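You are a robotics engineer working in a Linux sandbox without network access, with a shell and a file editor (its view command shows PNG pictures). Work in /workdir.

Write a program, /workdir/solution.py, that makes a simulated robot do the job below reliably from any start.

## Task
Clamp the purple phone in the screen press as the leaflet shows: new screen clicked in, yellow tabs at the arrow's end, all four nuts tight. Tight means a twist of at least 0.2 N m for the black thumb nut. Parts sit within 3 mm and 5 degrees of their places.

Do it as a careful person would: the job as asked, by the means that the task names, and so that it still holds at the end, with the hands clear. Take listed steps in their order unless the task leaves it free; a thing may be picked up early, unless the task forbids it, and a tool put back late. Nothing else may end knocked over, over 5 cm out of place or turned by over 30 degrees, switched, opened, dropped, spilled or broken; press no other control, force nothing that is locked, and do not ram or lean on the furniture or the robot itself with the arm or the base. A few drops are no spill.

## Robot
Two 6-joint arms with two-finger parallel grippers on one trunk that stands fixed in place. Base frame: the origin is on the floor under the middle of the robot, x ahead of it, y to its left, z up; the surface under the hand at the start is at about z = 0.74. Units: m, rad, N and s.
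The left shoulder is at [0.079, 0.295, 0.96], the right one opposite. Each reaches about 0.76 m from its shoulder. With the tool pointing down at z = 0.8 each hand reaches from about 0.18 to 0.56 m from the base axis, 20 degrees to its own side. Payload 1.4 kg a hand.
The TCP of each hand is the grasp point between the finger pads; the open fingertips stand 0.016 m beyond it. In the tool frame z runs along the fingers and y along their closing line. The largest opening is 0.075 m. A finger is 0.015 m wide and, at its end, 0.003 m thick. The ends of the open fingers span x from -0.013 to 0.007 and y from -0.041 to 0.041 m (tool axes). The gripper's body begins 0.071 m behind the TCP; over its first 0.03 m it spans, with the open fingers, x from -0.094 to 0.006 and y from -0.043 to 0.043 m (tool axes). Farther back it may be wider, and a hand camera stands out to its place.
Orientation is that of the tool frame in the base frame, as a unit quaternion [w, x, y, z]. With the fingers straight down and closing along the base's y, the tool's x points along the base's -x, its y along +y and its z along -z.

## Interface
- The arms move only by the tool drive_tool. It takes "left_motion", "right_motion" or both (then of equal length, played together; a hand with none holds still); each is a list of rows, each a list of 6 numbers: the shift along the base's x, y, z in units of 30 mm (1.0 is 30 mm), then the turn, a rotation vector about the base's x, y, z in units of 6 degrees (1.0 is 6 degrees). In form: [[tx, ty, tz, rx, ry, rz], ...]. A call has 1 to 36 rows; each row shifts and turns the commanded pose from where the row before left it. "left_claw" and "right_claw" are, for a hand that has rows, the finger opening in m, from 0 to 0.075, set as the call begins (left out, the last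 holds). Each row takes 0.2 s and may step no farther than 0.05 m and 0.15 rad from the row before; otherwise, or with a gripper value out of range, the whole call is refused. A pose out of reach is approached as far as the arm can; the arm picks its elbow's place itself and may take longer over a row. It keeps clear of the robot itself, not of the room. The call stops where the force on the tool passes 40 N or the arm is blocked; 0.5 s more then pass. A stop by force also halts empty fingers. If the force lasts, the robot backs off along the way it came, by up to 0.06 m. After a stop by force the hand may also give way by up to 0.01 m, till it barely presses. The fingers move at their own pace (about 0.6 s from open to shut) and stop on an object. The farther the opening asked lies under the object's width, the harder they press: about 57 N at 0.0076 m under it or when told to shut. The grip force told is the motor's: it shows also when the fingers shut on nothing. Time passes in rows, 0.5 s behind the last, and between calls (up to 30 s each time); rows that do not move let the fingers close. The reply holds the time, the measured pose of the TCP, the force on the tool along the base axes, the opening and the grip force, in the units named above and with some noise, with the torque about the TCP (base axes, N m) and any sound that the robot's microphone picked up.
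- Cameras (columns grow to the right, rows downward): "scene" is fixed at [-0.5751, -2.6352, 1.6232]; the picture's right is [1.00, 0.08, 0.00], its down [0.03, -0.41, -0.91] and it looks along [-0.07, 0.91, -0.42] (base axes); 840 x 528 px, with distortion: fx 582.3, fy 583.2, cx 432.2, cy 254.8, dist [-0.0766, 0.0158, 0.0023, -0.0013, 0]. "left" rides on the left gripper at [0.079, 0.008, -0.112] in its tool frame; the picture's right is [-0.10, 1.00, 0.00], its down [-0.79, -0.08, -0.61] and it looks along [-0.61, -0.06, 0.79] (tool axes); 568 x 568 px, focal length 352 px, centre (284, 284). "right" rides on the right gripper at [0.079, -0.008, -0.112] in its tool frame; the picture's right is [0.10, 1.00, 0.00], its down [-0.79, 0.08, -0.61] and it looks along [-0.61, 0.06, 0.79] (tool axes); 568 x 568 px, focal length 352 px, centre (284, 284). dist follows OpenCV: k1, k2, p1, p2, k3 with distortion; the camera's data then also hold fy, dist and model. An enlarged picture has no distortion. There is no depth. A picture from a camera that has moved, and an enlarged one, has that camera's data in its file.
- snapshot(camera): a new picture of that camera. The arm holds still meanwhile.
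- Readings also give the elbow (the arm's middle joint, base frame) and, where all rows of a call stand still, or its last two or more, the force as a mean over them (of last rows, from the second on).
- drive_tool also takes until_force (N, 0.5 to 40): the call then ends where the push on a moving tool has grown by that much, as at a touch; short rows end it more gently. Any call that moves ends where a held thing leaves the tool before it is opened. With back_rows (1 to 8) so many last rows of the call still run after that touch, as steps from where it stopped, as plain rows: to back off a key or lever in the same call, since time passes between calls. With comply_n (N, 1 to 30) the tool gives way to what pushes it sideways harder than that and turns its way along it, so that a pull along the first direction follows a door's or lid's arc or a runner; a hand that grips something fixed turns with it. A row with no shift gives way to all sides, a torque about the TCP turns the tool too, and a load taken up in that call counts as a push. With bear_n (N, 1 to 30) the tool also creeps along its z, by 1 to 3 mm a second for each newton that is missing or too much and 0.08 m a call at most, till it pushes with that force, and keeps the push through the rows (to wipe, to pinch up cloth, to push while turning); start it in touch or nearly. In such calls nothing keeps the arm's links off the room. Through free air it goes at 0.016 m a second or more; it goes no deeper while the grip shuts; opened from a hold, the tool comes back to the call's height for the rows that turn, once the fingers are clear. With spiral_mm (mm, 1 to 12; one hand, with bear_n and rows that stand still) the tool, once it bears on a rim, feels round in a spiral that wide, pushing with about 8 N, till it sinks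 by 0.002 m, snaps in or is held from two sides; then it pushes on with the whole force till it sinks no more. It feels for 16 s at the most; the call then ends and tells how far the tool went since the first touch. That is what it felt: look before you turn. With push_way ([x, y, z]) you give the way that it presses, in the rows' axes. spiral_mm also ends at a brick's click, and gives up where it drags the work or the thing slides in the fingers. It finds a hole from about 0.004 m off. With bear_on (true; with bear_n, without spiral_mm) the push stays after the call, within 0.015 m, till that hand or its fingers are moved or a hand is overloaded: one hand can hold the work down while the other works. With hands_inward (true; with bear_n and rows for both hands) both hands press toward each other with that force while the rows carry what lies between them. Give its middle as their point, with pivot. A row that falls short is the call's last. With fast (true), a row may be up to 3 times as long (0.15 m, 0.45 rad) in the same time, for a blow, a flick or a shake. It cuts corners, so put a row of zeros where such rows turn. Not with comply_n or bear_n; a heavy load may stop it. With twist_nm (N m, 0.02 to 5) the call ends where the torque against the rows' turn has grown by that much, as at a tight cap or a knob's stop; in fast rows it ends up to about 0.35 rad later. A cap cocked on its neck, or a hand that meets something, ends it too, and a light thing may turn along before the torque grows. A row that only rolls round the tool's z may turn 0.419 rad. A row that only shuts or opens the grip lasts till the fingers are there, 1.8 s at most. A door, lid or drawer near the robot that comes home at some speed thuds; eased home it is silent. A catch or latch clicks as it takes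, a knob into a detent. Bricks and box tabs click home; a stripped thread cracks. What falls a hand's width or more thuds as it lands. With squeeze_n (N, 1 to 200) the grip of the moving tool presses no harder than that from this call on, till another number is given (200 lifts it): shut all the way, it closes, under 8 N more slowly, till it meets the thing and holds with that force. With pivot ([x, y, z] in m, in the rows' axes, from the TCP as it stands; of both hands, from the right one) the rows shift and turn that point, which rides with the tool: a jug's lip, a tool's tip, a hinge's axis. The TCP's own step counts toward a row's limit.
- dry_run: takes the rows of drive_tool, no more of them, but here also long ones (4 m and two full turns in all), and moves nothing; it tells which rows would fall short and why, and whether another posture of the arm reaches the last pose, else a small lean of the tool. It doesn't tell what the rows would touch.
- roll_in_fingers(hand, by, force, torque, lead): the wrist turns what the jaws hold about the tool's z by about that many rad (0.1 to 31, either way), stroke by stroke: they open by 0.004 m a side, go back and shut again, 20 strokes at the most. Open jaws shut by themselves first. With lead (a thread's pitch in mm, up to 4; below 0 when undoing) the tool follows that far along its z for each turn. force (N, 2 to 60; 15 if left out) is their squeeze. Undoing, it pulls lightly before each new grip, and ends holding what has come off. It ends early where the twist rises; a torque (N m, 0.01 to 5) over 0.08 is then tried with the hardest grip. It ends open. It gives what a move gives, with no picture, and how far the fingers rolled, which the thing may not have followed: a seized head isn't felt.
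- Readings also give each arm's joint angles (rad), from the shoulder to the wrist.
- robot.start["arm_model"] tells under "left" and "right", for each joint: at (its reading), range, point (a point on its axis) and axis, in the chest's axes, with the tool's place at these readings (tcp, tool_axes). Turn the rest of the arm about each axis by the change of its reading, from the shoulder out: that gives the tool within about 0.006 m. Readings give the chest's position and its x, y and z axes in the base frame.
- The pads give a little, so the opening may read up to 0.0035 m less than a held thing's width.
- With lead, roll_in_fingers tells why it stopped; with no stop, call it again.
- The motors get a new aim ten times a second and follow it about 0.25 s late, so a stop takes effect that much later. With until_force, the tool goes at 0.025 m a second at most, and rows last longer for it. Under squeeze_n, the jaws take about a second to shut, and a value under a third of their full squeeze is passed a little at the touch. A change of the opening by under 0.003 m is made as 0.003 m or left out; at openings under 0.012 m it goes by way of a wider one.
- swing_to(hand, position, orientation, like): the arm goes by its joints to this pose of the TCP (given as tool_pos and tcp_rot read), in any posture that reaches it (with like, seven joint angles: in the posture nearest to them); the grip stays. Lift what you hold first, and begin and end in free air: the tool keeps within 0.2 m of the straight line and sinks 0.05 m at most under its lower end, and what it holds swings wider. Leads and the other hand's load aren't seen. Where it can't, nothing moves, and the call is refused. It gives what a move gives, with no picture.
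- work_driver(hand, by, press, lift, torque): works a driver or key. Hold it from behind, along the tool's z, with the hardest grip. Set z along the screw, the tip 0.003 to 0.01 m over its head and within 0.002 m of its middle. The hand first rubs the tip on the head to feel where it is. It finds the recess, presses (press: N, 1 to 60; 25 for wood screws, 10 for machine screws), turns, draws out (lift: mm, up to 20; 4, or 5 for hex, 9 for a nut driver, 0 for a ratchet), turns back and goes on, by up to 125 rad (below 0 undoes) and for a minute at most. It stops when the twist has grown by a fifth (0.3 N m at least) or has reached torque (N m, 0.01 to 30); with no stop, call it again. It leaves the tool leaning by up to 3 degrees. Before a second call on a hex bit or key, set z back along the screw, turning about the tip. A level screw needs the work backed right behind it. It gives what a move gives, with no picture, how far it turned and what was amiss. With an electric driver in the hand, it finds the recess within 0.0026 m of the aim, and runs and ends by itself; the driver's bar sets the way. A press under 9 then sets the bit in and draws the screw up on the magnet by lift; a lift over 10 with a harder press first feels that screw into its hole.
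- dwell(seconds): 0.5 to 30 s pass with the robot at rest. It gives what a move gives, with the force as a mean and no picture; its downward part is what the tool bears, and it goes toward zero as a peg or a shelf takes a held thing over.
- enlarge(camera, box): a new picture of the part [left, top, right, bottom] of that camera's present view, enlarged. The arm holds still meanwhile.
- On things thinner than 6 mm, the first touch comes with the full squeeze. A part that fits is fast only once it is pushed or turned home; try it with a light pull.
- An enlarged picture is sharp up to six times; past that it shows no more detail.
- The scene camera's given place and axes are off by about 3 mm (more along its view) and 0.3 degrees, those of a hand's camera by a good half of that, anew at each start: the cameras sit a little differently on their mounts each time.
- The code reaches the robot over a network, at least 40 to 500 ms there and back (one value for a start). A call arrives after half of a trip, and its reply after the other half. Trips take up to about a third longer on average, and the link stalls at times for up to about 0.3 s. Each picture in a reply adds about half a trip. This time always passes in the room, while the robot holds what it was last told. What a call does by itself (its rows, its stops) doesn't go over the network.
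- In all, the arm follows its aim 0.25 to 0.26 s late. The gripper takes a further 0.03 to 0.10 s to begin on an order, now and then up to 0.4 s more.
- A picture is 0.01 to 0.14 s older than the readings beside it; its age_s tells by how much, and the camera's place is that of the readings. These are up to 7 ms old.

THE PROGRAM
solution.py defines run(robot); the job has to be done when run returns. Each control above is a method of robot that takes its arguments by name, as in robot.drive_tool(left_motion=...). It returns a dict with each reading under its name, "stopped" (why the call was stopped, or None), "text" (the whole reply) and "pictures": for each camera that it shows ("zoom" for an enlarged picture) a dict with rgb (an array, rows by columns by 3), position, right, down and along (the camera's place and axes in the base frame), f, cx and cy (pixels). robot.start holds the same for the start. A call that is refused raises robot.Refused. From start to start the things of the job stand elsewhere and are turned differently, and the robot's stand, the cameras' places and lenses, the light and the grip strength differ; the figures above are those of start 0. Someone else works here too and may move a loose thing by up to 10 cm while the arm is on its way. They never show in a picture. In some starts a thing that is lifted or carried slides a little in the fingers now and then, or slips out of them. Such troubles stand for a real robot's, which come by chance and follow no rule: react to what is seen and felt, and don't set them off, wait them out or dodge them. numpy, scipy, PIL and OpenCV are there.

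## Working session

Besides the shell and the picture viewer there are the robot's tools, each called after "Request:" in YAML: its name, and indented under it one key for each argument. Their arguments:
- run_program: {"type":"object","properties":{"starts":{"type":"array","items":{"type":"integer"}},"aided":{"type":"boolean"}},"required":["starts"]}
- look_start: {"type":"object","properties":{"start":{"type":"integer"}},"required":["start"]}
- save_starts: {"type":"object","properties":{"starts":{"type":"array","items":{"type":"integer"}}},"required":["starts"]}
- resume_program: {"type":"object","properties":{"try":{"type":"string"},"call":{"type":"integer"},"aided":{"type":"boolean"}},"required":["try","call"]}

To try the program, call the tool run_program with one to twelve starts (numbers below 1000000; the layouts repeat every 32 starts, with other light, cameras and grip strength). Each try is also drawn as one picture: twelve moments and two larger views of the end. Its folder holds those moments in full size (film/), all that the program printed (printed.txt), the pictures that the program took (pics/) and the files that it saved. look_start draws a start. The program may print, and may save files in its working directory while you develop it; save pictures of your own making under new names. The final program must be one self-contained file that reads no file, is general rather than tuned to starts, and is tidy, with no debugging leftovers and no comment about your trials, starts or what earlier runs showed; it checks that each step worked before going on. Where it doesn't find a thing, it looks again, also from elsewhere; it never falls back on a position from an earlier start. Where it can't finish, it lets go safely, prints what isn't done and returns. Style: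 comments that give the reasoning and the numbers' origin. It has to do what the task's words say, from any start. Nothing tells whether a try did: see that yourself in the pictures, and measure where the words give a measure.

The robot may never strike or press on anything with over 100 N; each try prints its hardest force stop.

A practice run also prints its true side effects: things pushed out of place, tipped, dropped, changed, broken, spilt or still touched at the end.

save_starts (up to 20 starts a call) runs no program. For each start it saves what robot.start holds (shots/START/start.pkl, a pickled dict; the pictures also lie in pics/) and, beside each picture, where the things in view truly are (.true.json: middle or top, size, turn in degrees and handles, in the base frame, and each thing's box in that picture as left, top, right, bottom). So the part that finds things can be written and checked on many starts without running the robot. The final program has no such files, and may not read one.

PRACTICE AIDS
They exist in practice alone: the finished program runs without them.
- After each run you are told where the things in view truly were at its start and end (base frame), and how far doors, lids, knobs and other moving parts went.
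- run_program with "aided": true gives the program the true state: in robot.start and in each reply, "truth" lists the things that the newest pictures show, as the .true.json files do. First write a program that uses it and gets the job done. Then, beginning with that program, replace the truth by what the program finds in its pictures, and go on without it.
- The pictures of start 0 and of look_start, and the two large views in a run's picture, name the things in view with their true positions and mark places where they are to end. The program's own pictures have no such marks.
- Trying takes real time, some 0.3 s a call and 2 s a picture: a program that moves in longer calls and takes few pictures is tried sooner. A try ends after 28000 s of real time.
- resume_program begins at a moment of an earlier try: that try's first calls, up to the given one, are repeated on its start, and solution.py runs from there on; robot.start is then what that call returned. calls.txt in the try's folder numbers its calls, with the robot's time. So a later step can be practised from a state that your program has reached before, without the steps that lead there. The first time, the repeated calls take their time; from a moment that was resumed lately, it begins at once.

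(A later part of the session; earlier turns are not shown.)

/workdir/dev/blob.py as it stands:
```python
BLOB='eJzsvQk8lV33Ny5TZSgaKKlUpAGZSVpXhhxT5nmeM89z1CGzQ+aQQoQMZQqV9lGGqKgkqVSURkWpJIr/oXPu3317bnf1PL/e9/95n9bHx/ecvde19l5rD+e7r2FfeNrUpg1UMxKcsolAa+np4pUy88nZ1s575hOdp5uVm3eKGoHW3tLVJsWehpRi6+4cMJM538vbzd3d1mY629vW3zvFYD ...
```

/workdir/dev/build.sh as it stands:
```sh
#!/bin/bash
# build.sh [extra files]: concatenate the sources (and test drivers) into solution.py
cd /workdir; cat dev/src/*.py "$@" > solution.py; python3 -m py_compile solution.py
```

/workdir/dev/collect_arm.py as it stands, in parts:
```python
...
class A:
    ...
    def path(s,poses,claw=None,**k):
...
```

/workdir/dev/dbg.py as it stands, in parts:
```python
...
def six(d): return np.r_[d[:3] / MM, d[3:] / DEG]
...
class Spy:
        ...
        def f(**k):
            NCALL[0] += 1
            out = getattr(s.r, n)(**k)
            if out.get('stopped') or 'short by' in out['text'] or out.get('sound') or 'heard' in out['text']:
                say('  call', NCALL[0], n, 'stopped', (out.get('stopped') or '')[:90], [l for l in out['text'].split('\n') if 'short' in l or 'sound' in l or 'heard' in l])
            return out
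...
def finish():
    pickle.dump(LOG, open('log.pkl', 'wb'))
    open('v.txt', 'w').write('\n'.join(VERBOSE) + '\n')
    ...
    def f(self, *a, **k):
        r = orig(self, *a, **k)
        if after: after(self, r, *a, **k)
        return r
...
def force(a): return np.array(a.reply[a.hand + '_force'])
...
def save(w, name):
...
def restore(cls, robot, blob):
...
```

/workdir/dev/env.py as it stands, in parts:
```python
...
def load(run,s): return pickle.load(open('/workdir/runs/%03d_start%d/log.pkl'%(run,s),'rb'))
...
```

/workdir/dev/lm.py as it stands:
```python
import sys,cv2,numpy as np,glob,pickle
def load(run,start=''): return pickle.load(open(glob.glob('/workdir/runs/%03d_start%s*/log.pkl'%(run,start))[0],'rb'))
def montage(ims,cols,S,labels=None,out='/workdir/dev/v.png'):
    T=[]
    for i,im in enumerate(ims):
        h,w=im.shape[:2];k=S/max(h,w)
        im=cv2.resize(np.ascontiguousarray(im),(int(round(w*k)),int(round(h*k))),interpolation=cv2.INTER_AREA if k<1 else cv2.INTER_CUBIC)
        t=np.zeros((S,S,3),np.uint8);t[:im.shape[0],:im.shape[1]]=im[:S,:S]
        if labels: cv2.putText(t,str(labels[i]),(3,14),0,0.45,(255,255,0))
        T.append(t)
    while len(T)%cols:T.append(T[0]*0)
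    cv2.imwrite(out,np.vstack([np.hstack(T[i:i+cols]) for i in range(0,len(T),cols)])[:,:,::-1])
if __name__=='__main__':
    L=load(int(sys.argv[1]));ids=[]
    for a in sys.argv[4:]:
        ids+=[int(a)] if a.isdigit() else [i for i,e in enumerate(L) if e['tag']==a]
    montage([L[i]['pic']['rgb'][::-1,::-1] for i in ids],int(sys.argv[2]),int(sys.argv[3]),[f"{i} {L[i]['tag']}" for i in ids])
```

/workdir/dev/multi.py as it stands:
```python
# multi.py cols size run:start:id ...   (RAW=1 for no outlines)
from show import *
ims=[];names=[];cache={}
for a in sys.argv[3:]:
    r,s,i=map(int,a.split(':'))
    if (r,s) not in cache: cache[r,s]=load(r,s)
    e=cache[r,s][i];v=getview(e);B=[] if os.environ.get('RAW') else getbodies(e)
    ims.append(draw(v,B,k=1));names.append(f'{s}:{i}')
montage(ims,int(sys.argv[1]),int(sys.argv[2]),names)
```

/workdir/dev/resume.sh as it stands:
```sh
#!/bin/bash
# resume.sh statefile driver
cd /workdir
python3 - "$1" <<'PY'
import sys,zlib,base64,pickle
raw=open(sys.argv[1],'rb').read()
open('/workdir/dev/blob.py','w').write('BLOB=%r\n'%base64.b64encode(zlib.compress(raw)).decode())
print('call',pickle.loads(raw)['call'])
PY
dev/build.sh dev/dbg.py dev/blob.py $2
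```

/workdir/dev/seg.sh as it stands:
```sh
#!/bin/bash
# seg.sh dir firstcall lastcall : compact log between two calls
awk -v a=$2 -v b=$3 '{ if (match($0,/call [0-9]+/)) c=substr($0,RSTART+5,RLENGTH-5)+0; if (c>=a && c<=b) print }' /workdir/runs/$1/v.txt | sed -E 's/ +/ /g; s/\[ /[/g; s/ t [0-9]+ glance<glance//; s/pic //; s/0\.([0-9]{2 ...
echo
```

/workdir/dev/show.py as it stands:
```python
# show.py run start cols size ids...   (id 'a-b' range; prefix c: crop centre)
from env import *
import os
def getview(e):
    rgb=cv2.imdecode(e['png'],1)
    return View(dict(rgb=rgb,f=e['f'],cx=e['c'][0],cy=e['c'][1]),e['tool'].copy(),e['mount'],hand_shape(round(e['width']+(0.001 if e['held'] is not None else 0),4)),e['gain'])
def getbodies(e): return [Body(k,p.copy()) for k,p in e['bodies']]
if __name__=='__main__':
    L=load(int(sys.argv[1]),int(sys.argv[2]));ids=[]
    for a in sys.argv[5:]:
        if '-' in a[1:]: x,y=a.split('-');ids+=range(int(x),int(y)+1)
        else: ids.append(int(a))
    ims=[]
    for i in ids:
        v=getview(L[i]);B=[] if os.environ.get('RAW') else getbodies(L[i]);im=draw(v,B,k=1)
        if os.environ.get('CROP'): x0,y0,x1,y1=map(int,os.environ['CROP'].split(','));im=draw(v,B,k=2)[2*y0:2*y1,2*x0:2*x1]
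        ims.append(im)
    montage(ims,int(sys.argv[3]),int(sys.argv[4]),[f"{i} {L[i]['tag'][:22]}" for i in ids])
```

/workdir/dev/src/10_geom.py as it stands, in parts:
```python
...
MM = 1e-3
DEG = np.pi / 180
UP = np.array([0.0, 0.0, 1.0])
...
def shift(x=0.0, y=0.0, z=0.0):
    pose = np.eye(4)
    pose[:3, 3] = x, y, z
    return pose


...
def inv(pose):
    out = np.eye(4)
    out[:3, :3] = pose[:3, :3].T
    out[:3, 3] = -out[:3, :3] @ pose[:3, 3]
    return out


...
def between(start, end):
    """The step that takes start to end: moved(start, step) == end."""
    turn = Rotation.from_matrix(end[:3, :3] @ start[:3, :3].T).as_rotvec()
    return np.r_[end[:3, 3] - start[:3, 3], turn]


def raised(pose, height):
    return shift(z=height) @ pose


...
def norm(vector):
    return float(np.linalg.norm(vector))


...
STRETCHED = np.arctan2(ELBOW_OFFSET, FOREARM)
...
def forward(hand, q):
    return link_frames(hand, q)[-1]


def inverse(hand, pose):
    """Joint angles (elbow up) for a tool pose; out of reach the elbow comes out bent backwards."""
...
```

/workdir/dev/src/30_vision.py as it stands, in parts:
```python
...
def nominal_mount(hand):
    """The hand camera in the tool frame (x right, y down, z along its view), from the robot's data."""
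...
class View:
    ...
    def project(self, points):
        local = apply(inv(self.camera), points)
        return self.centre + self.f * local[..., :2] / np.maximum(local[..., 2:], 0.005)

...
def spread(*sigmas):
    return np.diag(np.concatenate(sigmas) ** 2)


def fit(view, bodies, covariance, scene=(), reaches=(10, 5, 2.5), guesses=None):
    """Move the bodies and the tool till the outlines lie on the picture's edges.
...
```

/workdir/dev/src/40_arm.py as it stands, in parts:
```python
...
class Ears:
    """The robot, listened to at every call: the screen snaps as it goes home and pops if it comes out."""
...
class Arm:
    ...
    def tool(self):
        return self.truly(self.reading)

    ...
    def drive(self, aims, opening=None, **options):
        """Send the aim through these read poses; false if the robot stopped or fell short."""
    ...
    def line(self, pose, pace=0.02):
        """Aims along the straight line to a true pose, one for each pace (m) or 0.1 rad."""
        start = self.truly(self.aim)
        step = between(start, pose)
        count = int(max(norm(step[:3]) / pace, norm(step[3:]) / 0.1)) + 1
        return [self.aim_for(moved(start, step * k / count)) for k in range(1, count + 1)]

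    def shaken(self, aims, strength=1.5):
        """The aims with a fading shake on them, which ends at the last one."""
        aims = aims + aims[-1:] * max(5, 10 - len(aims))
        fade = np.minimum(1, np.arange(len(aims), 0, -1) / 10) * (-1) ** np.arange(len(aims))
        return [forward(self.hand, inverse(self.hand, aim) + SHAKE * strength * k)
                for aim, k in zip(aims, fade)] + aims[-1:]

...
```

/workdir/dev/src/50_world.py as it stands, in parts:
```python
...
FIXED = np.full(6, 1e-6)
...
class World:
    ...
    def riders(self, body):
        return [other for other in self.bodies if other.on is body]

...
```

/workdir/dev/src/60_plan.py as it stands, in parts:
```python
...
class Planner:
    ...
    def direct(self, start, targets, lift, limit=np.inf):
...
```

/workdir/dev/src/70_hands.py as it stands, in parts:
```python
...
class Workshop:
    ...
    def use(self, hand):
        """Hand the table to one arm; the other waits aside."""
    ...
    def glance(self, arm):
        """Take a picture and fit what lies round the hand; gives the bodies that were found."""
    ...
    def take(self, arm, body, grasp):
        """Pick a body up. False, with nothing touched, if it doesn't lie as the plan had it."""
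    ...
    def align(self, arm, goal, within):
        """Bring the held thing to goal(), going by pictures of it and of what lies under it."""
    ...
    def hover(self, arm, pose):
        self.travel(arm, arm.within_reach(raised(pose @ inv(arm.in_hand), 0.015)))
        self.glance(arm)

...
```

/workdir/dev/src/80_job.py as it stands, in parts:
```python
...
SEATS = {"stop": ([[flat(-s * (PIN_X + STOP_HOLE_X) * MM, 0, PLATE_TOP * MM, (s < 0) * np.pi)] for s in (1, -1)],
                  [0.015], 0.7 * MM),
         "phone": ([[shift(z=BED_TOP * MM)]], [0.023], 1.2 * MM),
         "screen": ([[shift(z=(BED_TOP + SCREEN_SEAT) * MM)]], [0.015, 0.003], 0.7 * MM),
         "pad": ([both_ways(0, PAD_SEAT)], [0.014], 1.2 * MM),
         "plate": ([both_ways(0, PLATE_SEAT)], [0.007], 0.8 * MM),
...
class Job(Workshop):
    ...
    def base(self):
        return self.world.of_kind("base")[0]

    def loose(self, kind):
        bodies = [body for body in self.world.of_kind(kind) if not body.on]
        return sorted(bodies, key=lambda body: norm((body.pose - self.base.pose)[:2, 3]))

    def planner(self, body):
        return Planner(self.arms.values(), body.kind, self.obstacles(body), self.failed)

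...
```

```bash
cd /workdir/dev; cat > t27.py <<'EOF'
from show import *
L=load(28,2)
def reading(e):
    R=e['reply'];h=e['hand'];w,x,y,z=R[h+'_tcp_rot'];P=shift(*R[h+'_tool_pos']);P[:3,:3]=Rotation.from_quat([x,y,z,w]).as_matrix();return P
for i in list(range(17,34)):
    e=L[i]
    J=np.array(e['reply']['left_joint angles'])[[0,1,3,4,5,6]]
    print(i,reading(e)[:3,3]*1e3,between(forward('left',J),reading(e))*[1e3,1e3,1e3,57.3,57.3,57.3],inverse('left',reading(e))-J,e['reply']['left_force'],e['reply']['left_ft_torque'],e['reply']['left_elbow'])
EOF
python3 t27.py
```

```text
17 [342.7  97.1 791.4] [ 0.29 -0.27  0.12 -0.03 -0.06  0.06] [ 0. -0. -0. -0.  0.  0.] [-0.1, 0.3, 0.6] [0.0, 0.0, -0.02] [0.1851, 0.2339, 1.1939]
18 [343.1  96.7 788.6] [-0.09  0.12 -0.24  0.08  0.04 -0.03] [ 0.  0. -0.  0.  0. -0.] [1.0, 1.2, -2.5] [-0.06, -0.03, -0.03] [0.1871, 0.2331, 1.1928]
19 [516.7 111.5 814.4] [ 0.03 -0.22  0.05  0.05  0.    0.09] [ 0.  0. -0.  0.  0.  0.] [-7.5, 2.5, -1.2] [-0.03, 0.03, -0.02] [0.2921, 0.1909, 1.0781]
20 [520.5 108.9 803.3] [ 0.15  0.61  0.03  0.07 -0.03  0.08] [-0. -0.  0. -0.  0.  0.] [7.5, -4.1, -1.6] [0.01, -0.02, 0.01] [0.3042, 0.18, 1.0391]
21 [525.1 109.2 804.2] [-0.29 -0.32 -0.23 -0.06 -0.04 -0.07] [ 0.   -0.01  0.01 -0.01 -0.   -0.  ] [4.5, -3.0, -3.6] [-0.2, -0.36, 0.01] [0.3049, 0.1812, 1.0381]
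22 [528.1 109.  803. ] [-0.1   0.64 -0.14  0.05  0.04  0.03] [-0. -0.  0. -0.  0. -0.] [6.4, -3.2, -0.9] [-0.34, -0.64, 0.04] [0.3059, 0.1819, 1.0349]
23 [525.9 112.4 821.4] [-0.34 -0.68 -0.01  0.03  0.08 -0.02] [ 0.    0.   -0.01  0.01 -0.    0.  ] [6.5, -3.2, 0.1] [0.03, 0.03, -0.03] [0.298, 0.187, 1.061]
24 [526.  108.7 806.7] [-0.2  -0.01 -0.05 -0.01  0.06 -0.06] [ 0.  0.  0.  0. -0. -0.] [-8.5, 3.8, -0.7] [-0.06, -0.02, 0.02] [0.2989, 0.1829, 1.055]
25 [525.2 108.2 805.6] [-0.04  0.29  0.31 -0.02  0.01 -0.01] [-0. -0.  0. -0. -0. -0.] [-8.3, 4.0, -0.2] [-0.01, -0.06, 0.01] [0.299, 0.1829, 1.0541]
26 [523.  110.  801.9] [-0.03  0.82 -0.08  0.05  0.1  -0.  ] [-0.  0. -0.  0. -0. -0.] [7.8, -4.7, -1.9] [0.02, -0.02, 0.01] [0.3001, 0.1829, 1.0542]
27 [521.5 110.1 801.3] [-0.23  0.2  -0.1  -0.07  0.04  0.02] [-0.   -0.    0.01 -0.   -0.   -0.  ] [-2.4, 2.5, -2.0] [-0.03, -0.02, 0.01] [0.2999, 0.1819, 1.0531]
28 [523.2 107.7 802.4] [-0.52 -0.03 -0.42  0.03 -0.   -0.04] [ 0.   -0.    0.01 -0.01  0.   -0.  ] [9.0, -4.0, -1.9] [-0.01, 0.01, 0.01] [0.2989, 0.1819, 1.054]
29 [523.9 108.  792. ] [ 0.27 -0.33  0.26 -0.03 -0.05 -0.04] [ 0.  0. -0.  0. -0. -0.] [-8.7, 3.4, -1.2] [0.02, -0.04, 0.01] [0.3, 0.182, 1.0502]
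30 [525.1 108.5 821.9] [ 0.24  0.4  -0.14  0.01 -0.01 -0.01] [-0.  0.  0. -0.  0. -0.] [3.2, -1.3, 0.7] [-0.01, 0.02, 0.0] [0.3002, 0.1831, 1.0529]
31 [525.1 108.1 803.1] [ 0.16 -0.11  0.36 -0.06 -0.04  0.09] [-0. -0. -0.  0. -0.  0.] [-5.1, 2.0, -2.0] [-0.03, 0.01, 0.02] [0.2999, 0.1819, 1.0509]
32 [522.9 107.8 802. ] [-0.13  0.51 -0.54  0.02  0.13  0.02] [-0.  0. -0.  0. -0. -0.] [5.1, -1.3, 0.0] [-0.02, -0.01, 0.02] [0.3, 0.181, 1.051]
33 [523.1 106.8 803.3] [ 0.08 -0.53  0.54  0.02 -0.08 -0.08] [ 0. -0. -0.  0.  0. -0.] [10.4, -4.2, -1.1] [0.01, 0.02, -0.01] [0.3001, 0.1812, 1.0521]
```

```bash
cd /workdir/dev; ls ../runs/028_start2/pics | head -8; ls ../runs/028_start2/pics | wc -l; sed -n 52,68p ../runs/028_start2/calls.txt; cat ../runs/028_start2/pics/$(ls ../runs/028_start2/pics | grep json | sed -n 25p)
```

```text
000_left.json
000_left.png
000_right.json
000_right.png
000_scene.json
000_scene.png
004_left.json
004_left.png
192
52 97.9 s drive_tool
53 99.3 s drive_tool
54 99.4 s snapshot
55 102.4 s drive_tool
56 105.2 s drive_tool
57 108.0 s drive_tool
58 108.3 s snapshot
59 111.4 s drive_tool
60 114.3 s drive_tool
61 117.1 s drive_tool
62 117.2 s snapshot
63 120.2 s drive_tool
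64 123.0 s drive_tool
65 125.8 s drive_tool
66 125.9 s snapshot
67 129.4 s drive_tool
68 130.6 s drive_tool
{"position": [0.4919, 0.1846, 0.9145], "right": [0.9377, 0.3443, 0.0473], "down": [0.2401, -0.7403, 0.6279], "along": [0.2512, -0.5774, -0.7768], "f": 352.2, "cx": 284.0, "cy": 284.0, "age_s": 0.018}
```

```bash
cd /workdir/dev; cat > t27.py <<'EOF'
from show import *
import os
def reading(e):
    R=e['reply'];h=e['hand'];w,x,y,z=R[h+'_tcp_rot'];P=shift(*R[h+'_tool_pos']);P[:3,:3]=Rotation.from_quat([x,y,z,w]).as_matrix();return P
for s,rng in ((2,range(16,34)),(21,range(19,30))):
  L=load(28,s)
  for i in rng:
    e=L[i];f=f'../runs/028_start{s}/pics/{e["call"]:03d}_{e["hand"]}.json'
    if not os.path.exists(f): continue
    J=json.load(open(f));C=shift(*J['position']);C[:3,:3]=np.array([J['right'],J['down'],J['along']]).T
    print(s,i,e['call'],between(nominal_mount('left'),inv(reading(e))@C)*[1e3,1e3,1e3,57.3,57.3,57.3],J['age_s'])
EOF
python3 t27.py
```

```text
2 18 50 [  0.43  -3.14 -38.65  -0.12  -0.08  -0.12] 0.036
2 21 62 [ -35.1  -249.08    2.79    3.57   -0.49 -117.47] 0.029
2 29 93 [  0.58   2.64 -14.03  -0.42  -0.62   0.03] 0.022
2 33 108 [ 3.29  0.7   1.31  0.33  0.34 -0.16] 0.025
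21 22 67 [ -2.13   1.74 -15.33   0.13   0.13   0.29] 0.041
21 26 83 [ 0.87 -0.73 -1.05  0.22  0.03  0.24] 0.044
21 29 93 [ 3.45 -0.55  1.81 -0.11 -0.12 -0.  ] 0.029
```

```bash
cd /workdir/dev; ls ../runs/028_start2/pics | grep json | tr '\n' ' ' | cut -c1-700; python3 - <<'EOF'
import pickle
L=pickle.load(open('/workdir/runs/028_start2/log.pkl','rb'));print([e['call'] for e in L[:36]])
EOF
head -5 ../runs/028_start2/calls.txt
```

```text
000_left.json 000_right.json 000_scene.json 004_left.json 006_left.json 008_left.json 011_left.json 014_left.json 017_left.json 019_zoom.json 021_zoom.json 027_right.json 029_right.json 031_right.json 035_right.json 037_right.json 040_right.json 042_zoom.json 044_zoom.json 050_left.json 055_left.json 062_left.json 067_left.json 072_left.json 077_left.json 082_left.json 088_left.json 093_left.json 098_left.json 103_left.json 108_left.json 113_left.json 115_left.json 120_left.json 123_left.json 128_left.json 133_left.json 138_left.json 142_left.json 147_left.json 151_left.json 154_left.json 158_left.json 163_left.json 168_left.json 173_left.json 176_left.json 181_left.json 185_left.json 190_le
[3, 5, 7, 9, 12, 14, 16, 18, 22, 24, 26, 29, 31, 33, 35, 37, 41, 45, 50, 54, 58, 62, 66, 71, 75, 79, 83, 87, 91, 93, 97, 100, 104, 108, 112, 116]
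1 4.5 s drive_tool
2 8.0 s drive_tool
3 8.1 s snapshot
4 9.8 s drive_tool
5 9.9 s snapshot
```

```bash
cd /workdir/dev; cat > t27.py <<'EOF'
from show import *
import os
def reading(e):
    R=e['reply'];h=e['hand'];w,x,y,z=R[h+'_tcp_rot'];P=shift(*R[h+'_tool_pos']);P[:3,:3]=Rotation.from_quat([x,y,z,w]).as_matrix();return P
for s,rng in ((2,range(16,34)),(21,range(19,30))):
  L=load(28,s);F=sorted(glob.glob(f'../runs/028_start{s}/pics/*.json'))[3:]
  for i in rng:
    e=L[i];f=F[i]
    J=json.load(open(f));C=shift(*J['position']);C[:3,:3]=np.array([J['right'],J['down'],J['along']]).T
    print(s,i,e['call'],f[-13:],between(nominal_mount('left'),inv(reading(e))@C)*[1e3,1e3,1e3,57.3,57.3,57.3],J['age_s'])
EOF
python3 t27.py
```

```text
2 16 41 050_left.json [-0.4  -0.03 -0.02 -0.01 -0.02 -0.02] 0.036
2 17 45 055_left.json [-0.59  0.29  0.06  0.04  0.04 -0.01] 0.016
2 18 50 062_left.json [-0.13  0.13 -0.19  0.06  0.06 -0.06] 0.029
2 19 54 067_left.json [ 0.55  0.39  0.31  0.05 -0.11  0.06] 0.02
2 20 58 072_left.json [ 0.98 -0.1   0.14  0.16 -0.01 -0.04] 0.027
2 21 62 077_left.json [ 0.36  0.24  0.09  0.14  0.07 -0.04] 0.018
2 22 66 082_left.json [ 0.17 -0.25  0.12  0.07  0.03 -0.05] 0.028
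2 23 71 088_left.json [ 1.18 -0.23  0.73  0.18  0.08  0.03] 0.045
2 24 75 093_left.json [ 0.15  0.19 -0.27 -0.04 -0.04 -0.01] 0.022
2 25 79 098_left.json [ 0.3   0.36  0.07  0.04 -0.06 -0.04] 0.042
2 26 83 103_left.json [ 0.3   0.38  0.   -0.   -0.05 -0.03] 0.039
2 27 87 108_left.json [ 0.19  0.44 -0.17 -0.01  0.01 -0.01] 0.025
2 28 91 113_left.json [ 0.2   0.14 -0.41  0.09  0.03 -0.01] 0.035
2 29 93 115_left.json [ 0.25 -0.16  0.24  0.03 -0.02 -0.01] 0.031
2 30 97 120_left.json [ 0.34  0.12 -0.27  0.04 -0.08 -0.08] 0.02
2 31 100 123_left.json [ 0.08  0.21  0.18  0.03 -0.05  0.06] 0.041
2 32 104 128_left.json [ 0.43  0.06  0.13 -0.01 -0.02 -0.06] 0.024
2 33 108 133_left.json [ 0.34  0.18  0.57  0.08 -0.12  0.  ] 0.044
21 19 55 067_left.json [ 0.67  0.64  0.13  0.08  0.01 -0.06] 0.041
21 20 59 072_left.json [ 0.62  0.55 -0.14  0.09 -0.13  0.06] 0.029
21 21 63 078_left.json [ 0.51  0.12 -0.22  0.02 -0.03 -0.03] 0.039
21 22 67 083_left.json [ 0.5   0.33 -0.1   0.09 -0.08  0.03] 0.044
21 23 71 088_left.json [ 0.45  0.55 -0.2   0.12  0.01  0.02] 0.05
21 24 75 093_left.json [ 0.44  0.47  0.01  0.02 -0.11  0.09] 0.029
21 25 79 097_left.json [ 0.31  0.75  0.04  0.07 -0.06  0.09] 0.031
21 26 83 103_left.json [ 0.64  0.03 -0.1   0.02 -0.13  0.08] 0.03
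21 27 85 105_left.json [ 0.71  0.01 -0.1   0.05 -0.11 -0.03] 0.023
21 28 89 109_left.json [ 0.68  0.34  0.26  0.07 -0.1  -0.02] 0.028
21 29 93 114_left.json [ 0.36  0.15  0.04  0.05 -0.06 -0.03] 0.05
```

```bash
cd /workdir/dev; cat > t26.py <<'EOF'
from show import *
L=load(28,2)
b0=[b for b in getbodies(L[19]) if b.kind=='base'][0]
G={}
for i in (19,20,22,26):
    e=L[i];v=getview(e);B=getbodies(e);base=[b for b in B if b.kind=='base'][0]
    base.pose=b0.pose.copy()
    fit(v,[base],spread(FIXED,np.full(3,.01),np.full(3,2*DEG)),B,(30,20,12,6,3,2.5))
    X,Y=np.meshgrid(np.arange(.3,.8,.001),np.arange(-.25,.25,.001));P=np.stack([X,Y,X*0+.744],-1)
    G[i]=cv2.remap(v.rgb.mean(-1),v.project(P).astype(np.float32),None,cv2.INTER_LINEAR)
ims=[np.dstack([G[a],G[b],G[b]]).clip(0,255).astype(np.uint8) for a,b in ((19,20),(19,26),(20,22))]
montage(ims,3,520,['19/20','19/26','20/22'])
EOF
python3 t26.py
```

```text
(no output)
```

View /workdir/dev/v.png

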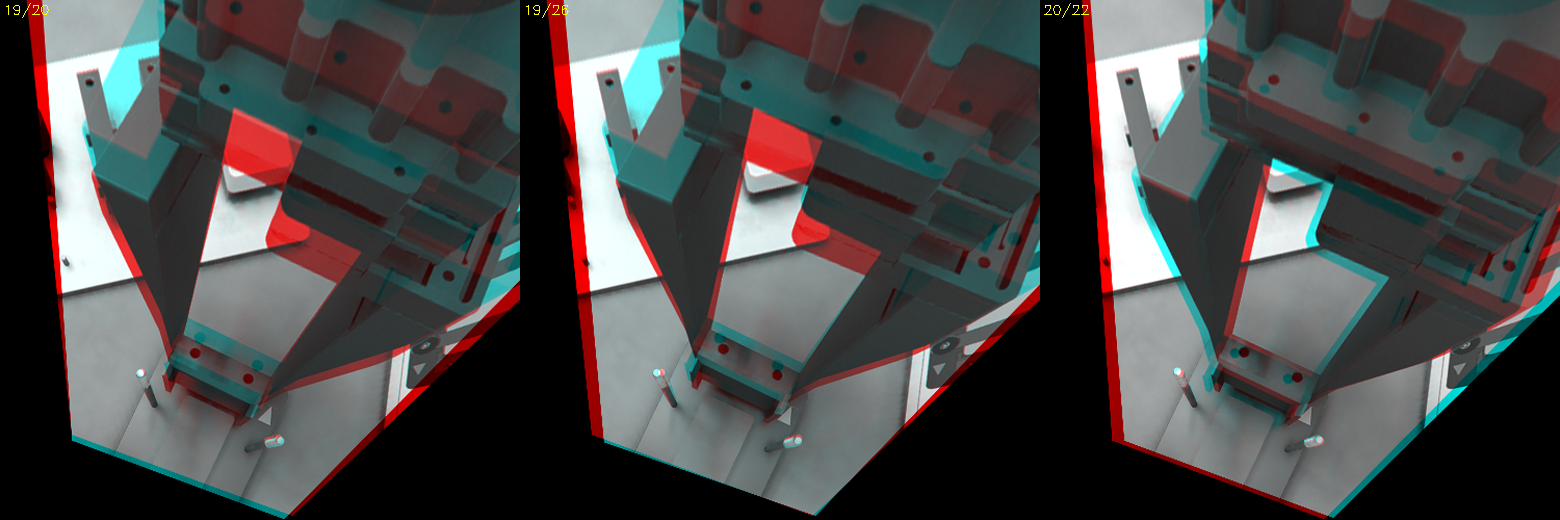

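```bash
cd /workdir/dev; cat > t28.py <<'EOF'
from show import *
from multiprocessing import Pool
def reading(e):
    R=e['reply'];h=e['hand'];w,x,y,z=R[h+'_tcp_rot'];P=shift(*R[h+'_tool_pos']);P[:3,:3]=Rotation.from_quat([x,y,z,w]).as_matrix();return P
def job(s):
    L=load(28,s);out=[];b0=None
    for i,e in enumerate(L):
        if not e['tag'].startswith('glance') or e['hand']!='left': continue
        B=getbodies(e);base=[b for b in B if b.kind=='base'][0]
        if norm((base.pose-e['tool'])[:2,3])>.11: continue
        if b0 is None: b0=base.pose.copy()
        v=getview(e);t=v.tool.copy()
        fit(v,[base],spread(FIXED,np.full(3,.004),np.full(3,1*DEG)),B,(16,10,5,2.5))
        if base.support<.8: continue
        true=b0@inv(base.pose)@v.tool
        J=np.array(e['reply']['left_joint angles'])[[0,1,3,4,5,6]]
        out.append((i,J,between(reading(e),true),e['reply']['left_force'],e['reply']['left_ft_torque'],reading(e),true))
    return out
S=[1,2,3,6,8,10,21,24]
with Pool(2) as p: R=p.map(job,S)
pickle.dump(dict(zip(S,R)),open('radial.pkl','wb'))
EOF
OMP_NUM_THREADS=1 python3 t28.py; cat > t29.py <<'EOF'
from env import *
from PIL import Image, ImageDraw
R=pickle.load(open('radial.pkl','rb'))
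im=Image.new('RGB',(1600,800),'white');D=ImageDraw.Draw(im)
for k,(s,O) in enumerate(R.items()):
    X0,Y0=(k%4)*400,(k//4)*400
    # remove a least-squares joint-offset model
    A=[];b=[]
    for i,J,d,F,T,rd,tr in O:
        P=forward('left',J);Jm=np.array([between(P,forward('left',J+1e-5*u))/1e-5 for u in np.eye(6)]).T
        G=np.eye(6);G[:3,3:]=np.cross(P[:3,3]-[.5,.2,.8],np.eye(3))
        W=np.array([1,1,1,.2,.2,.2])[:,None];A.append(np.c_[Jm,G]*W);b.append(d*W[:,0])
    A=np.array(A);b=np.array(b);x=np.linalg.lstsq(np.r_[A.reshape(-1,12),np.diag([.02]*6+[.02]*6)],np.r_[b.ravel(),np.zeros(12)],rcond=None)[0]
    res=b-A@x
    D.text((X0+5,Y0+5),str(s),fill='black');D.line([(X0,Y0+200),(X0+390,Y0+200)],fill='grey')
    for bend in (.2,.4,.6,.8,1.,1.2): D.line([(X0+bend*280,Y0+100),(X0+bend*280,Y0+300)],fill='#ddd');D.text((X0+bend*280,Y0+300),str(bend),fill='grey')
    for (i,J,d,F,T,rd,tr),r in zip(O,res):
        u=np.array([np.cos(-J[0]),np.sin(-J[0]),0]);x_=X0+(J[2]-STRETCHED)*280
        for val,c in ((r[:3]@u,'red'),(r[2],'blue'),(r[:3]@np.cross(UP,u),'green')):
            y_=Y0+200-val*1e3*25;D.ellipse([x_-2,y_-2,x_+2,y_+2],fill=c)
im.save('v.png')
EOF
python3 t29.py
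```

```text
(no output)
```

View /workdir/dev/v.png

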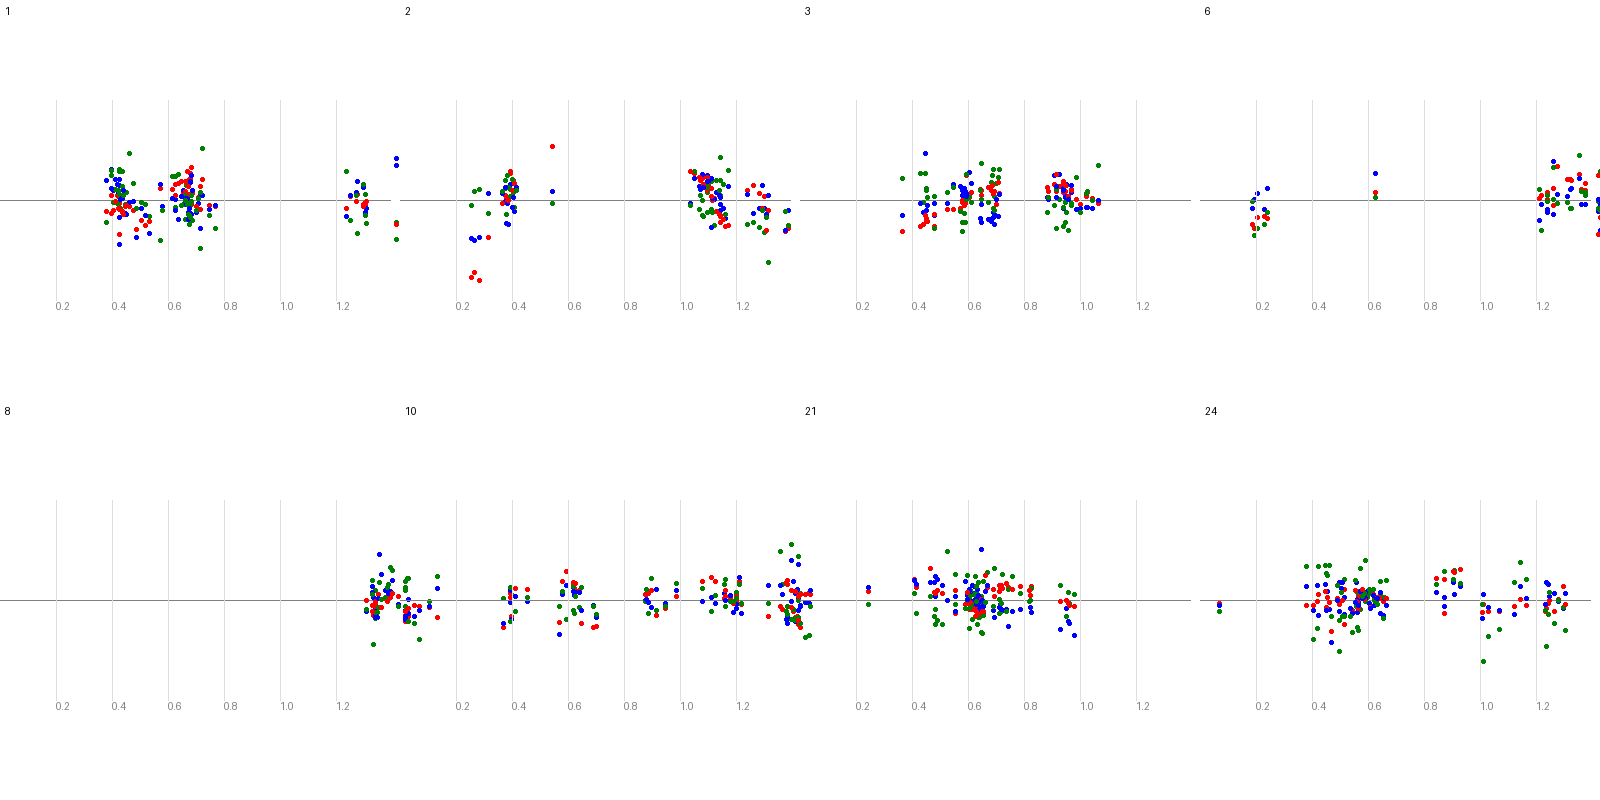

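```bash
cd /workdir/dev; ./seg.sh 028_start1 217 236 230; python3 - <<'EOF'
from show import *
import os
for d in sorted(glob.glob('../runs/0[12]*_start*')):
    if not os.path.exists(d+'/log.pkl'): continue
    try: L=pickle.load(open(d+'/log.pkl','rb'))
    except Exception: continue
    o=[]
    for i,e in enumerate(L):
        if 'reply' not in e or not e['tag'].startswith('glance'): continue
        h=e['hand'];R=e['reply'];J=np.array(R[h+'_joint angles'])[[0,1,3,4,5,6]]
        if J[2]-STRETCHED<.36: o.append(f"{i}:b{J[2]-STRETCHED:.2f},s{J[1]:.2f},w{J[3]:.2f},T{norm(R[h+'_ft_torque']):.2f},F{norm(R[h+'_force']):.0f}")
    if o: print(d[8:],' '.join(o[:9]),len(o))
EOF
```

```text
== saved click at call 217; plan pad left 1.5 yaw 180 pitch -0 lean 0 tip [5. -0. 0.5] to [573.5 261.5 770.6]
[66 call 219]; tool [-0.4 -0.3 -0.9 -0.1 0.1 -0. ] pad:.99; call 220 drive_tool  in row 8 (left hand): the force on the tool passed its limit at 40 N (the readings []; settle left [2.5 4.2 -14. -0. -0.3 -0.1] F [-2.6 -2.1 -1.7]
[67 call 221]; tool [0.7 0.1 2.1 0.1 -0.2 -0. ] pad:.97; call 223 drive_tool  in row 11 (left hand): the force on the tool passed its limit at 40 N (the reading []; settle left [-2.1 -1.2 -4.1 -0.3 0.5 -0.1] F [6.4 1.7 1.4]; call 
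[68 call 226]; tool [0. 0. 0. 0. 0. 0.] held .88 [1.1 -0. -1.1 -0.2 -0.8 -0.3]; take pad True
[69 call 230]; tool [1.2 0.5 1.3 -0. -0.3 0.1] base:.78 stop:.72 held .88 [0. -0. 0. 0. 0. 0.]; settle left [-0.5 0.6 -1.3 0.2 -0. 0.1] F [-1.4 0.9 -1.5]
[70 call 234]; tool [0.5 -1. -0.2 -0.1 -0.1 -0.1] base:.71 stop:.63 stop:.85 held .92 [0. -0. 0. -0. 0. 0.]; misfit pad [0.7 -1.4] [0. -0.6 -1.4 0. -0.1 0.1]
[71 call 236]; tool [0.7 0.3 1.2 -0.1 -0.2 0.1] base:.72 stop:.79 held .96 [-0. -0. -0. 0. -0. 0.]; misfit pad [1.5 5.8] [1.2 -0.9 5.2 -0.5 -0.2 0. ]; 

016_start0 7:b0.27,s1.32,w1.41,T0.13,F5 8:b0.17,s1.38,w1.47,T0.58,F12 9:b0.15,s1.39,w1.47,T0.87,F19 10:b0.20,s1.35,w1.47,T0.37,F9 11:b0.17,s1.36,w1.48,T0.42,F9 12:b0.21,s1.34,w1.46,T0.29,F6 13:b0.30,s1.29,w1.39,T0.03,F1 14:b0.12,s1.40,w1.49,T0.64,F11 15:b0.32,s1.32,w1.39,T0.54,F10 9
019_start0 13:b0.26,s1.37,w1.38,T0.05,F16 16:b-0.09,s1.57,w1.49,T0.67,F5 26:b-0.01,s1.53,w1.46,T1.42,F21 36:b0.27,s1.28,w1.02,T0.06,F7 4
024_start0 27:b0.35,s1.12,w1.50,T0.03,F2 53:b0.35,s1.22,w1.22,T0.04,F3 55:b0.34,s1.23,w1.23,T0.04,F2 85:b0.36,s1.19,w1.36,T0.03,F1 88:b0.35,s1.19,w1.37,T0.03,F1 89:b0.36,s1.19,w1.36,T0.07,F8 6
025_start0 25:b0.33,s1.24,w1.23,T0.03,F4 33:b0.35,s1.23,w1.21,T0.04,F4 2
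026_start0 12:b0.34,s1.24,w1.22,T0.03,F3 20:b0.35,s1.23,w1.21,T0.03,F2 34:b0.35,s1.20,w1.36,T0.06,F1 39:b0.35,s1.23,w1.21,T0.02,F3 78:b0.34,s1.24,w1.22,T0.04,F2 86:b0.35,s1.24,w1.21,T0.04,F1 93:b0.35,s1.16,w1.24,T0.06,F1 94:b0.34,s1.24,w1.22,T0.05,F1 102:b0.33,s1.24,w1.23,T0.05,F4 13
027_start0 8:b0.35,s1.17,w1.24,T0.11,F4 9:b0.36,s1.23,w1.21,T0.02,F1 17:b0.34,s1.24,w1.22,T0.02,F0 27:b0.35,s1.20,w1.36,T0.02,F3 33:b0.36,s1.23,w1.20,T0.02,F5 41:b0.33,s1.24,w1.22,T0.01,F2 49:b0.32,s1.24,w1.23,T0.04,F1 57:b0.35,s1.24,w1.21,T0.04,F1 65:b0.34,s1.24,w1.22,T0.04,F6 11
028_start1 66:b0.30,s1.26,w1.26,T0.08,F4 67:b0.05,s1.45,w1.35,T0.10,F4 68:b0.21,s1.36,w1.30,T0.07,F8 82:b0.24,s1.35,w1.26,T0.02,F6 83:b0.23,s1.37,w1.25,T0.15,F9 5
028_start2 20:b0.28,s1.27,w1.32,T0.02,F9 21:b0.27,s1.27,w1.31,T0.41,F6 22:b0.25,s1.28,w1.31,T0.73,F7 30:b0.31,s1.21,w1.30,T0.02,F4 4
028_start21 69:b0.33,s1.22,w1.32,T0.09,F10 70:b0.20,s1.36,w1.36,T0.05,F1 71:b0.28,s1.31,w1.33,T0.03,F6 3
028_start24 52:b0.07,s1.42,w1.53,T0.17,F4 92:b0.26,s1.37,w0.79,T0.00,F4 93:b0.31,s1.33,w0.78,T0.07,F7 3
028_start3 56:b0.32,s1.30,w1.32,T0.05,F3 57:b0.29,s1.30,w1.34,T0.01,F3 77:b0.36,s1.25,w1.27,T0.10,F6 3
028_start6 35:b0.34,s1.20,w1.15,T0.09,F7 1
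```

```bash
cd /workdir/dev; python3 multi.py 3 520 28:2:87 28:2:88 28:2:89 28:21:84 28:21:85 28:21:86
```

```text
(no output)
```

View /workdir/dev/v.png

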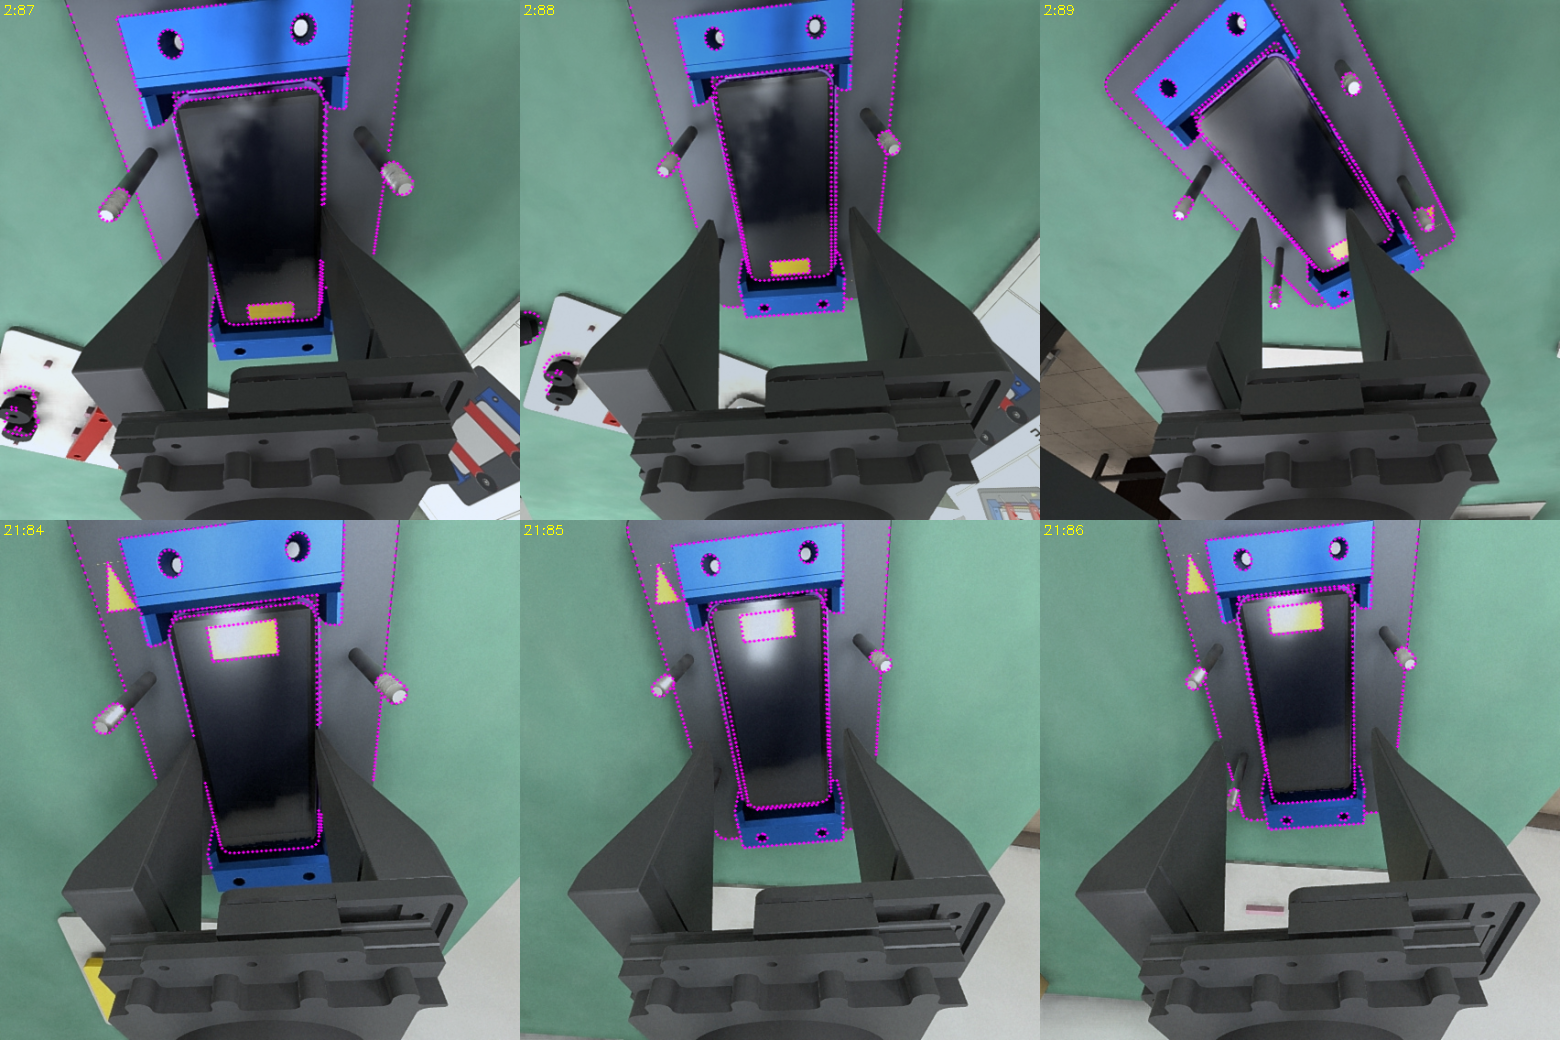

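```bash
cd /workdir/dev; cat > d13.py <<'EOF'
def trial(w, kind, offsets, **opt):
    poses = sorted(SEATS[kind][0], key=lambda poses: -(w.base.pose @ poses[0])[0, 3])[0]
    body = w.loose(kind)[0]; entries, within = SEATS[kind][1:]
    way = w.planner(body).direct(body.pose, [(0.0, w.base.pose @ p) for p in poses], entries[0])
    arm = w.use(way.arm.hand); w.take(arm, body, way.grasp)
    target = lambda: w.base.pose @ poses[way.index]
    for ox, oy in offsets:
        w.hover(arm, raised(target(), entries[0]))
        w.align(arm, lambda: shift(ox * MM, oy * MM, entries[0]) @ target(), 1 * MM)
        t = arm.reply['time_s']; b0 = w.base.pose; h0 = arm.in_hand
        e0 = six(between(target(), body.pose))[:3]
        arm.drive([arm.aim] * 3, push_way=[0, 0, -1], **opt)
        txt = [l for l in arm.reply['text'].split('\n') if not re.match('(left|right|chest|head|time)', l)]
        F = force(arm); arm.aim = arm.reading
        w.glance(arm)
        print(kind, e0, '->', six(between(target(), body.pose))[:3], 't %.1f' % (arm.reply['time_s'] - t), 'F', F, 'base', six(between(b0, w.base.pose))[[0, 1, 5]], 'hand', six(between(h0, arm.in_hand)), str(txt)[:260])
        arm.drive(arm.shaken(arm.line(raised(target(), entries[0] + .004) @ inv(arm.in_hand), 0.003), 1))
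def run(robot):
    w = restore(Job, Ears(Spy(robot)), BLOB)
    kind = 'bar' if len(w.world.riders(w.base)) > 3 else 'stop'
    try: trial(w, kind, [(0, 0), (1.2, 0), (0, 1.5), (-2, -1), (2.5, 1)], bear_n=5, spiral_mm=4)
    except Exception: print(traceback.format_exc()[-800:])
    finish()
EOF
./resume.sh runs/028_start10/plate.state dev/d13.py
```

```text
call 263
```

Request:
resume_program:
  try: "028_start10"
  call: 263

```text
start 10: the program ran to its end; ended at 831 s after 83 calls; force stops 0; side effects: press bar is still touched; picture: runs/031_start10/film.png
truly, at the start (base frame, m): screen press base middle [0.445, 0.276, 0.775], turned -23.0 degrees; purple phone middle [0.298, 0.569, 0.756], turned -82.0 degrees; yellow cushion pad middle [0.477, 0.593, 0.756], turned -82.0 degrees; pressure plate middle [0.505, 0.027, 0.757], turned -92.0 degrees; blue end stop middle [0.28, 0.337, 0.753], turned 33.0 degrees; red clamp bar middle [0.43, 0.029, 0.757], turned -92.0 degrees; blue end stop middle [0.289, 0.197, 0.753], turned 1.0 degrees; red clamp bar middle [0.375, 0.031, 0.757], turned -92.0 degrees; new black screen middle [0.387, 0.581, 0.753], turned -82.0 degrees; black thumb nut middle [0.305, 0.119, 0.753], turned -92.0 degrees; black thumb nut middle [0.228, 0.111, 0.748], turned 176.0 degrees; black thumb nut middle [0.235, -0.001, 0.748], turned -123.0 degrees; black thumb nut middle [0.236, -0.091, 0.748], turned 169.0 degrees; clamp rest middle [0.415, 0.03, 0.746], turned -92.0 degrees; leaflet middle [0.7, 0.295, 0.873], turned -91.0 degrees
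truly, at the end (base frame, m): screen press base middle [0.445, 0.276, 0.775], turned -23.0 degrees; purple phone middle [0.446, 0.276, 0.766], turned -23.0 degrees; yellow cushion pad middle [0.443, 0.275, 0.775], turned -23.0 degrees; pressure plate middle [0.446, 0.274, 0.784], turned -23.0 degrees; blue end stop middle [0.382, 0.303, 0.769], turned 157.0 degrees; red clamp bar middle [0.478, 0.259, 0.821], turned -113.0 degrees; blue end stop middle [0.509, 0.249, 0.769], turned -23.0 degrees; red clamp bar middle [0.375, 0.031, 0.757], turned -92.0 degrees; new black screen middle [0.446, 0.276, 0.769], turned -23.0 degrees; black thumb nut middle [0.305, 0.119, 0.753], turned -92.0 degrees; black thumb nut middle [0.228, 0.111, 0.748], turned 176.0 degrees; black thumb nut middle [0.235, -0.001, 0.748], turned -123.0 degrees; black thumb nut middle [0.236, -0.091, 0.748], turned 169.0 degrees; leaflet middle [0.7, 0.295, 0.873], turned -91.0 degrees; clamp rest middle [0.415, 0.03, 0.746], turned -92.0 degrees; screw stand middle [0.488, -0.44, 0.746], turned -90.0 degrees
bar [ 0.2 -0.2 22.8] -> [-0.1 -0.9 -1. ] t 21.3 F [ 2.3 -0.1  2.8] base [ 0.  -0.5 -0. ] hand [-1.7 -0.1  0.9 -0.   0.7  0.2] ['the left tool went since the first touch: [0.0002, 0.0004, 0.0]']
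bar [ 1.4 -0.8 24.3] -> [ 0.6 -1.2  6.3] t 6.2 F [ 1.1 -0.8  1.1] base [ 0.  -0.2 -0. ] hand [-0.  0.  0. -0.  0. -0.] ['the left tool went since the first touch: [-0.0005, -0.0003, -0.0139]', 'stopped in row 3 (left hand): it sank and bears again, or is held from two sides; the commanded pose is now the measured one']
bar [-0.4  1.9 24.2] -> [-0.2 -2.8  5.9] t 11.8 F [0.4 0.9 2.5] base [ 0.1 -0.4 -0. ] hand [ 0.  0.  0.  0. -0.  0.] ['the left tool went since the first touch: [0.0006, -0.0052, -0.0142]', 'stopped in row 3 (left hand): it sank and bears again, or is held from two sides; the commanded pose is now the measured one']
bar [-2.7 -1.5 21.8] -> [-0.2  0.2  1.2] t 7.2 F [ 1.1 -0.4  2.3] base [0.1 0.  0.1] hand [ 2.   0.  -0.6 -0.   4.1 -0.1] ['the left tool went since the first touch: [0.0011, -0.0006, -0.02]', 'stopped in row 3 (left hand): it sank and bears again, or is held from two sides; the commanded pose is now the measured one']
bar [ 2.4  0.7 24.2] -> [ 0.7 -0.4 -0.6] t 18.3 F [-0.1  0.1  2.8] base [ 0.  -0.6 -0. ] hand [-0.  0. -0.  0. -0.  0.] ['the left tool went since the first touch: [-0.0006, -0.0012, -0.0073]', 'stopped in row 3 (left hand): it sank and bears again, or is held from two sides; the commanded pose is now the measured one']
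```

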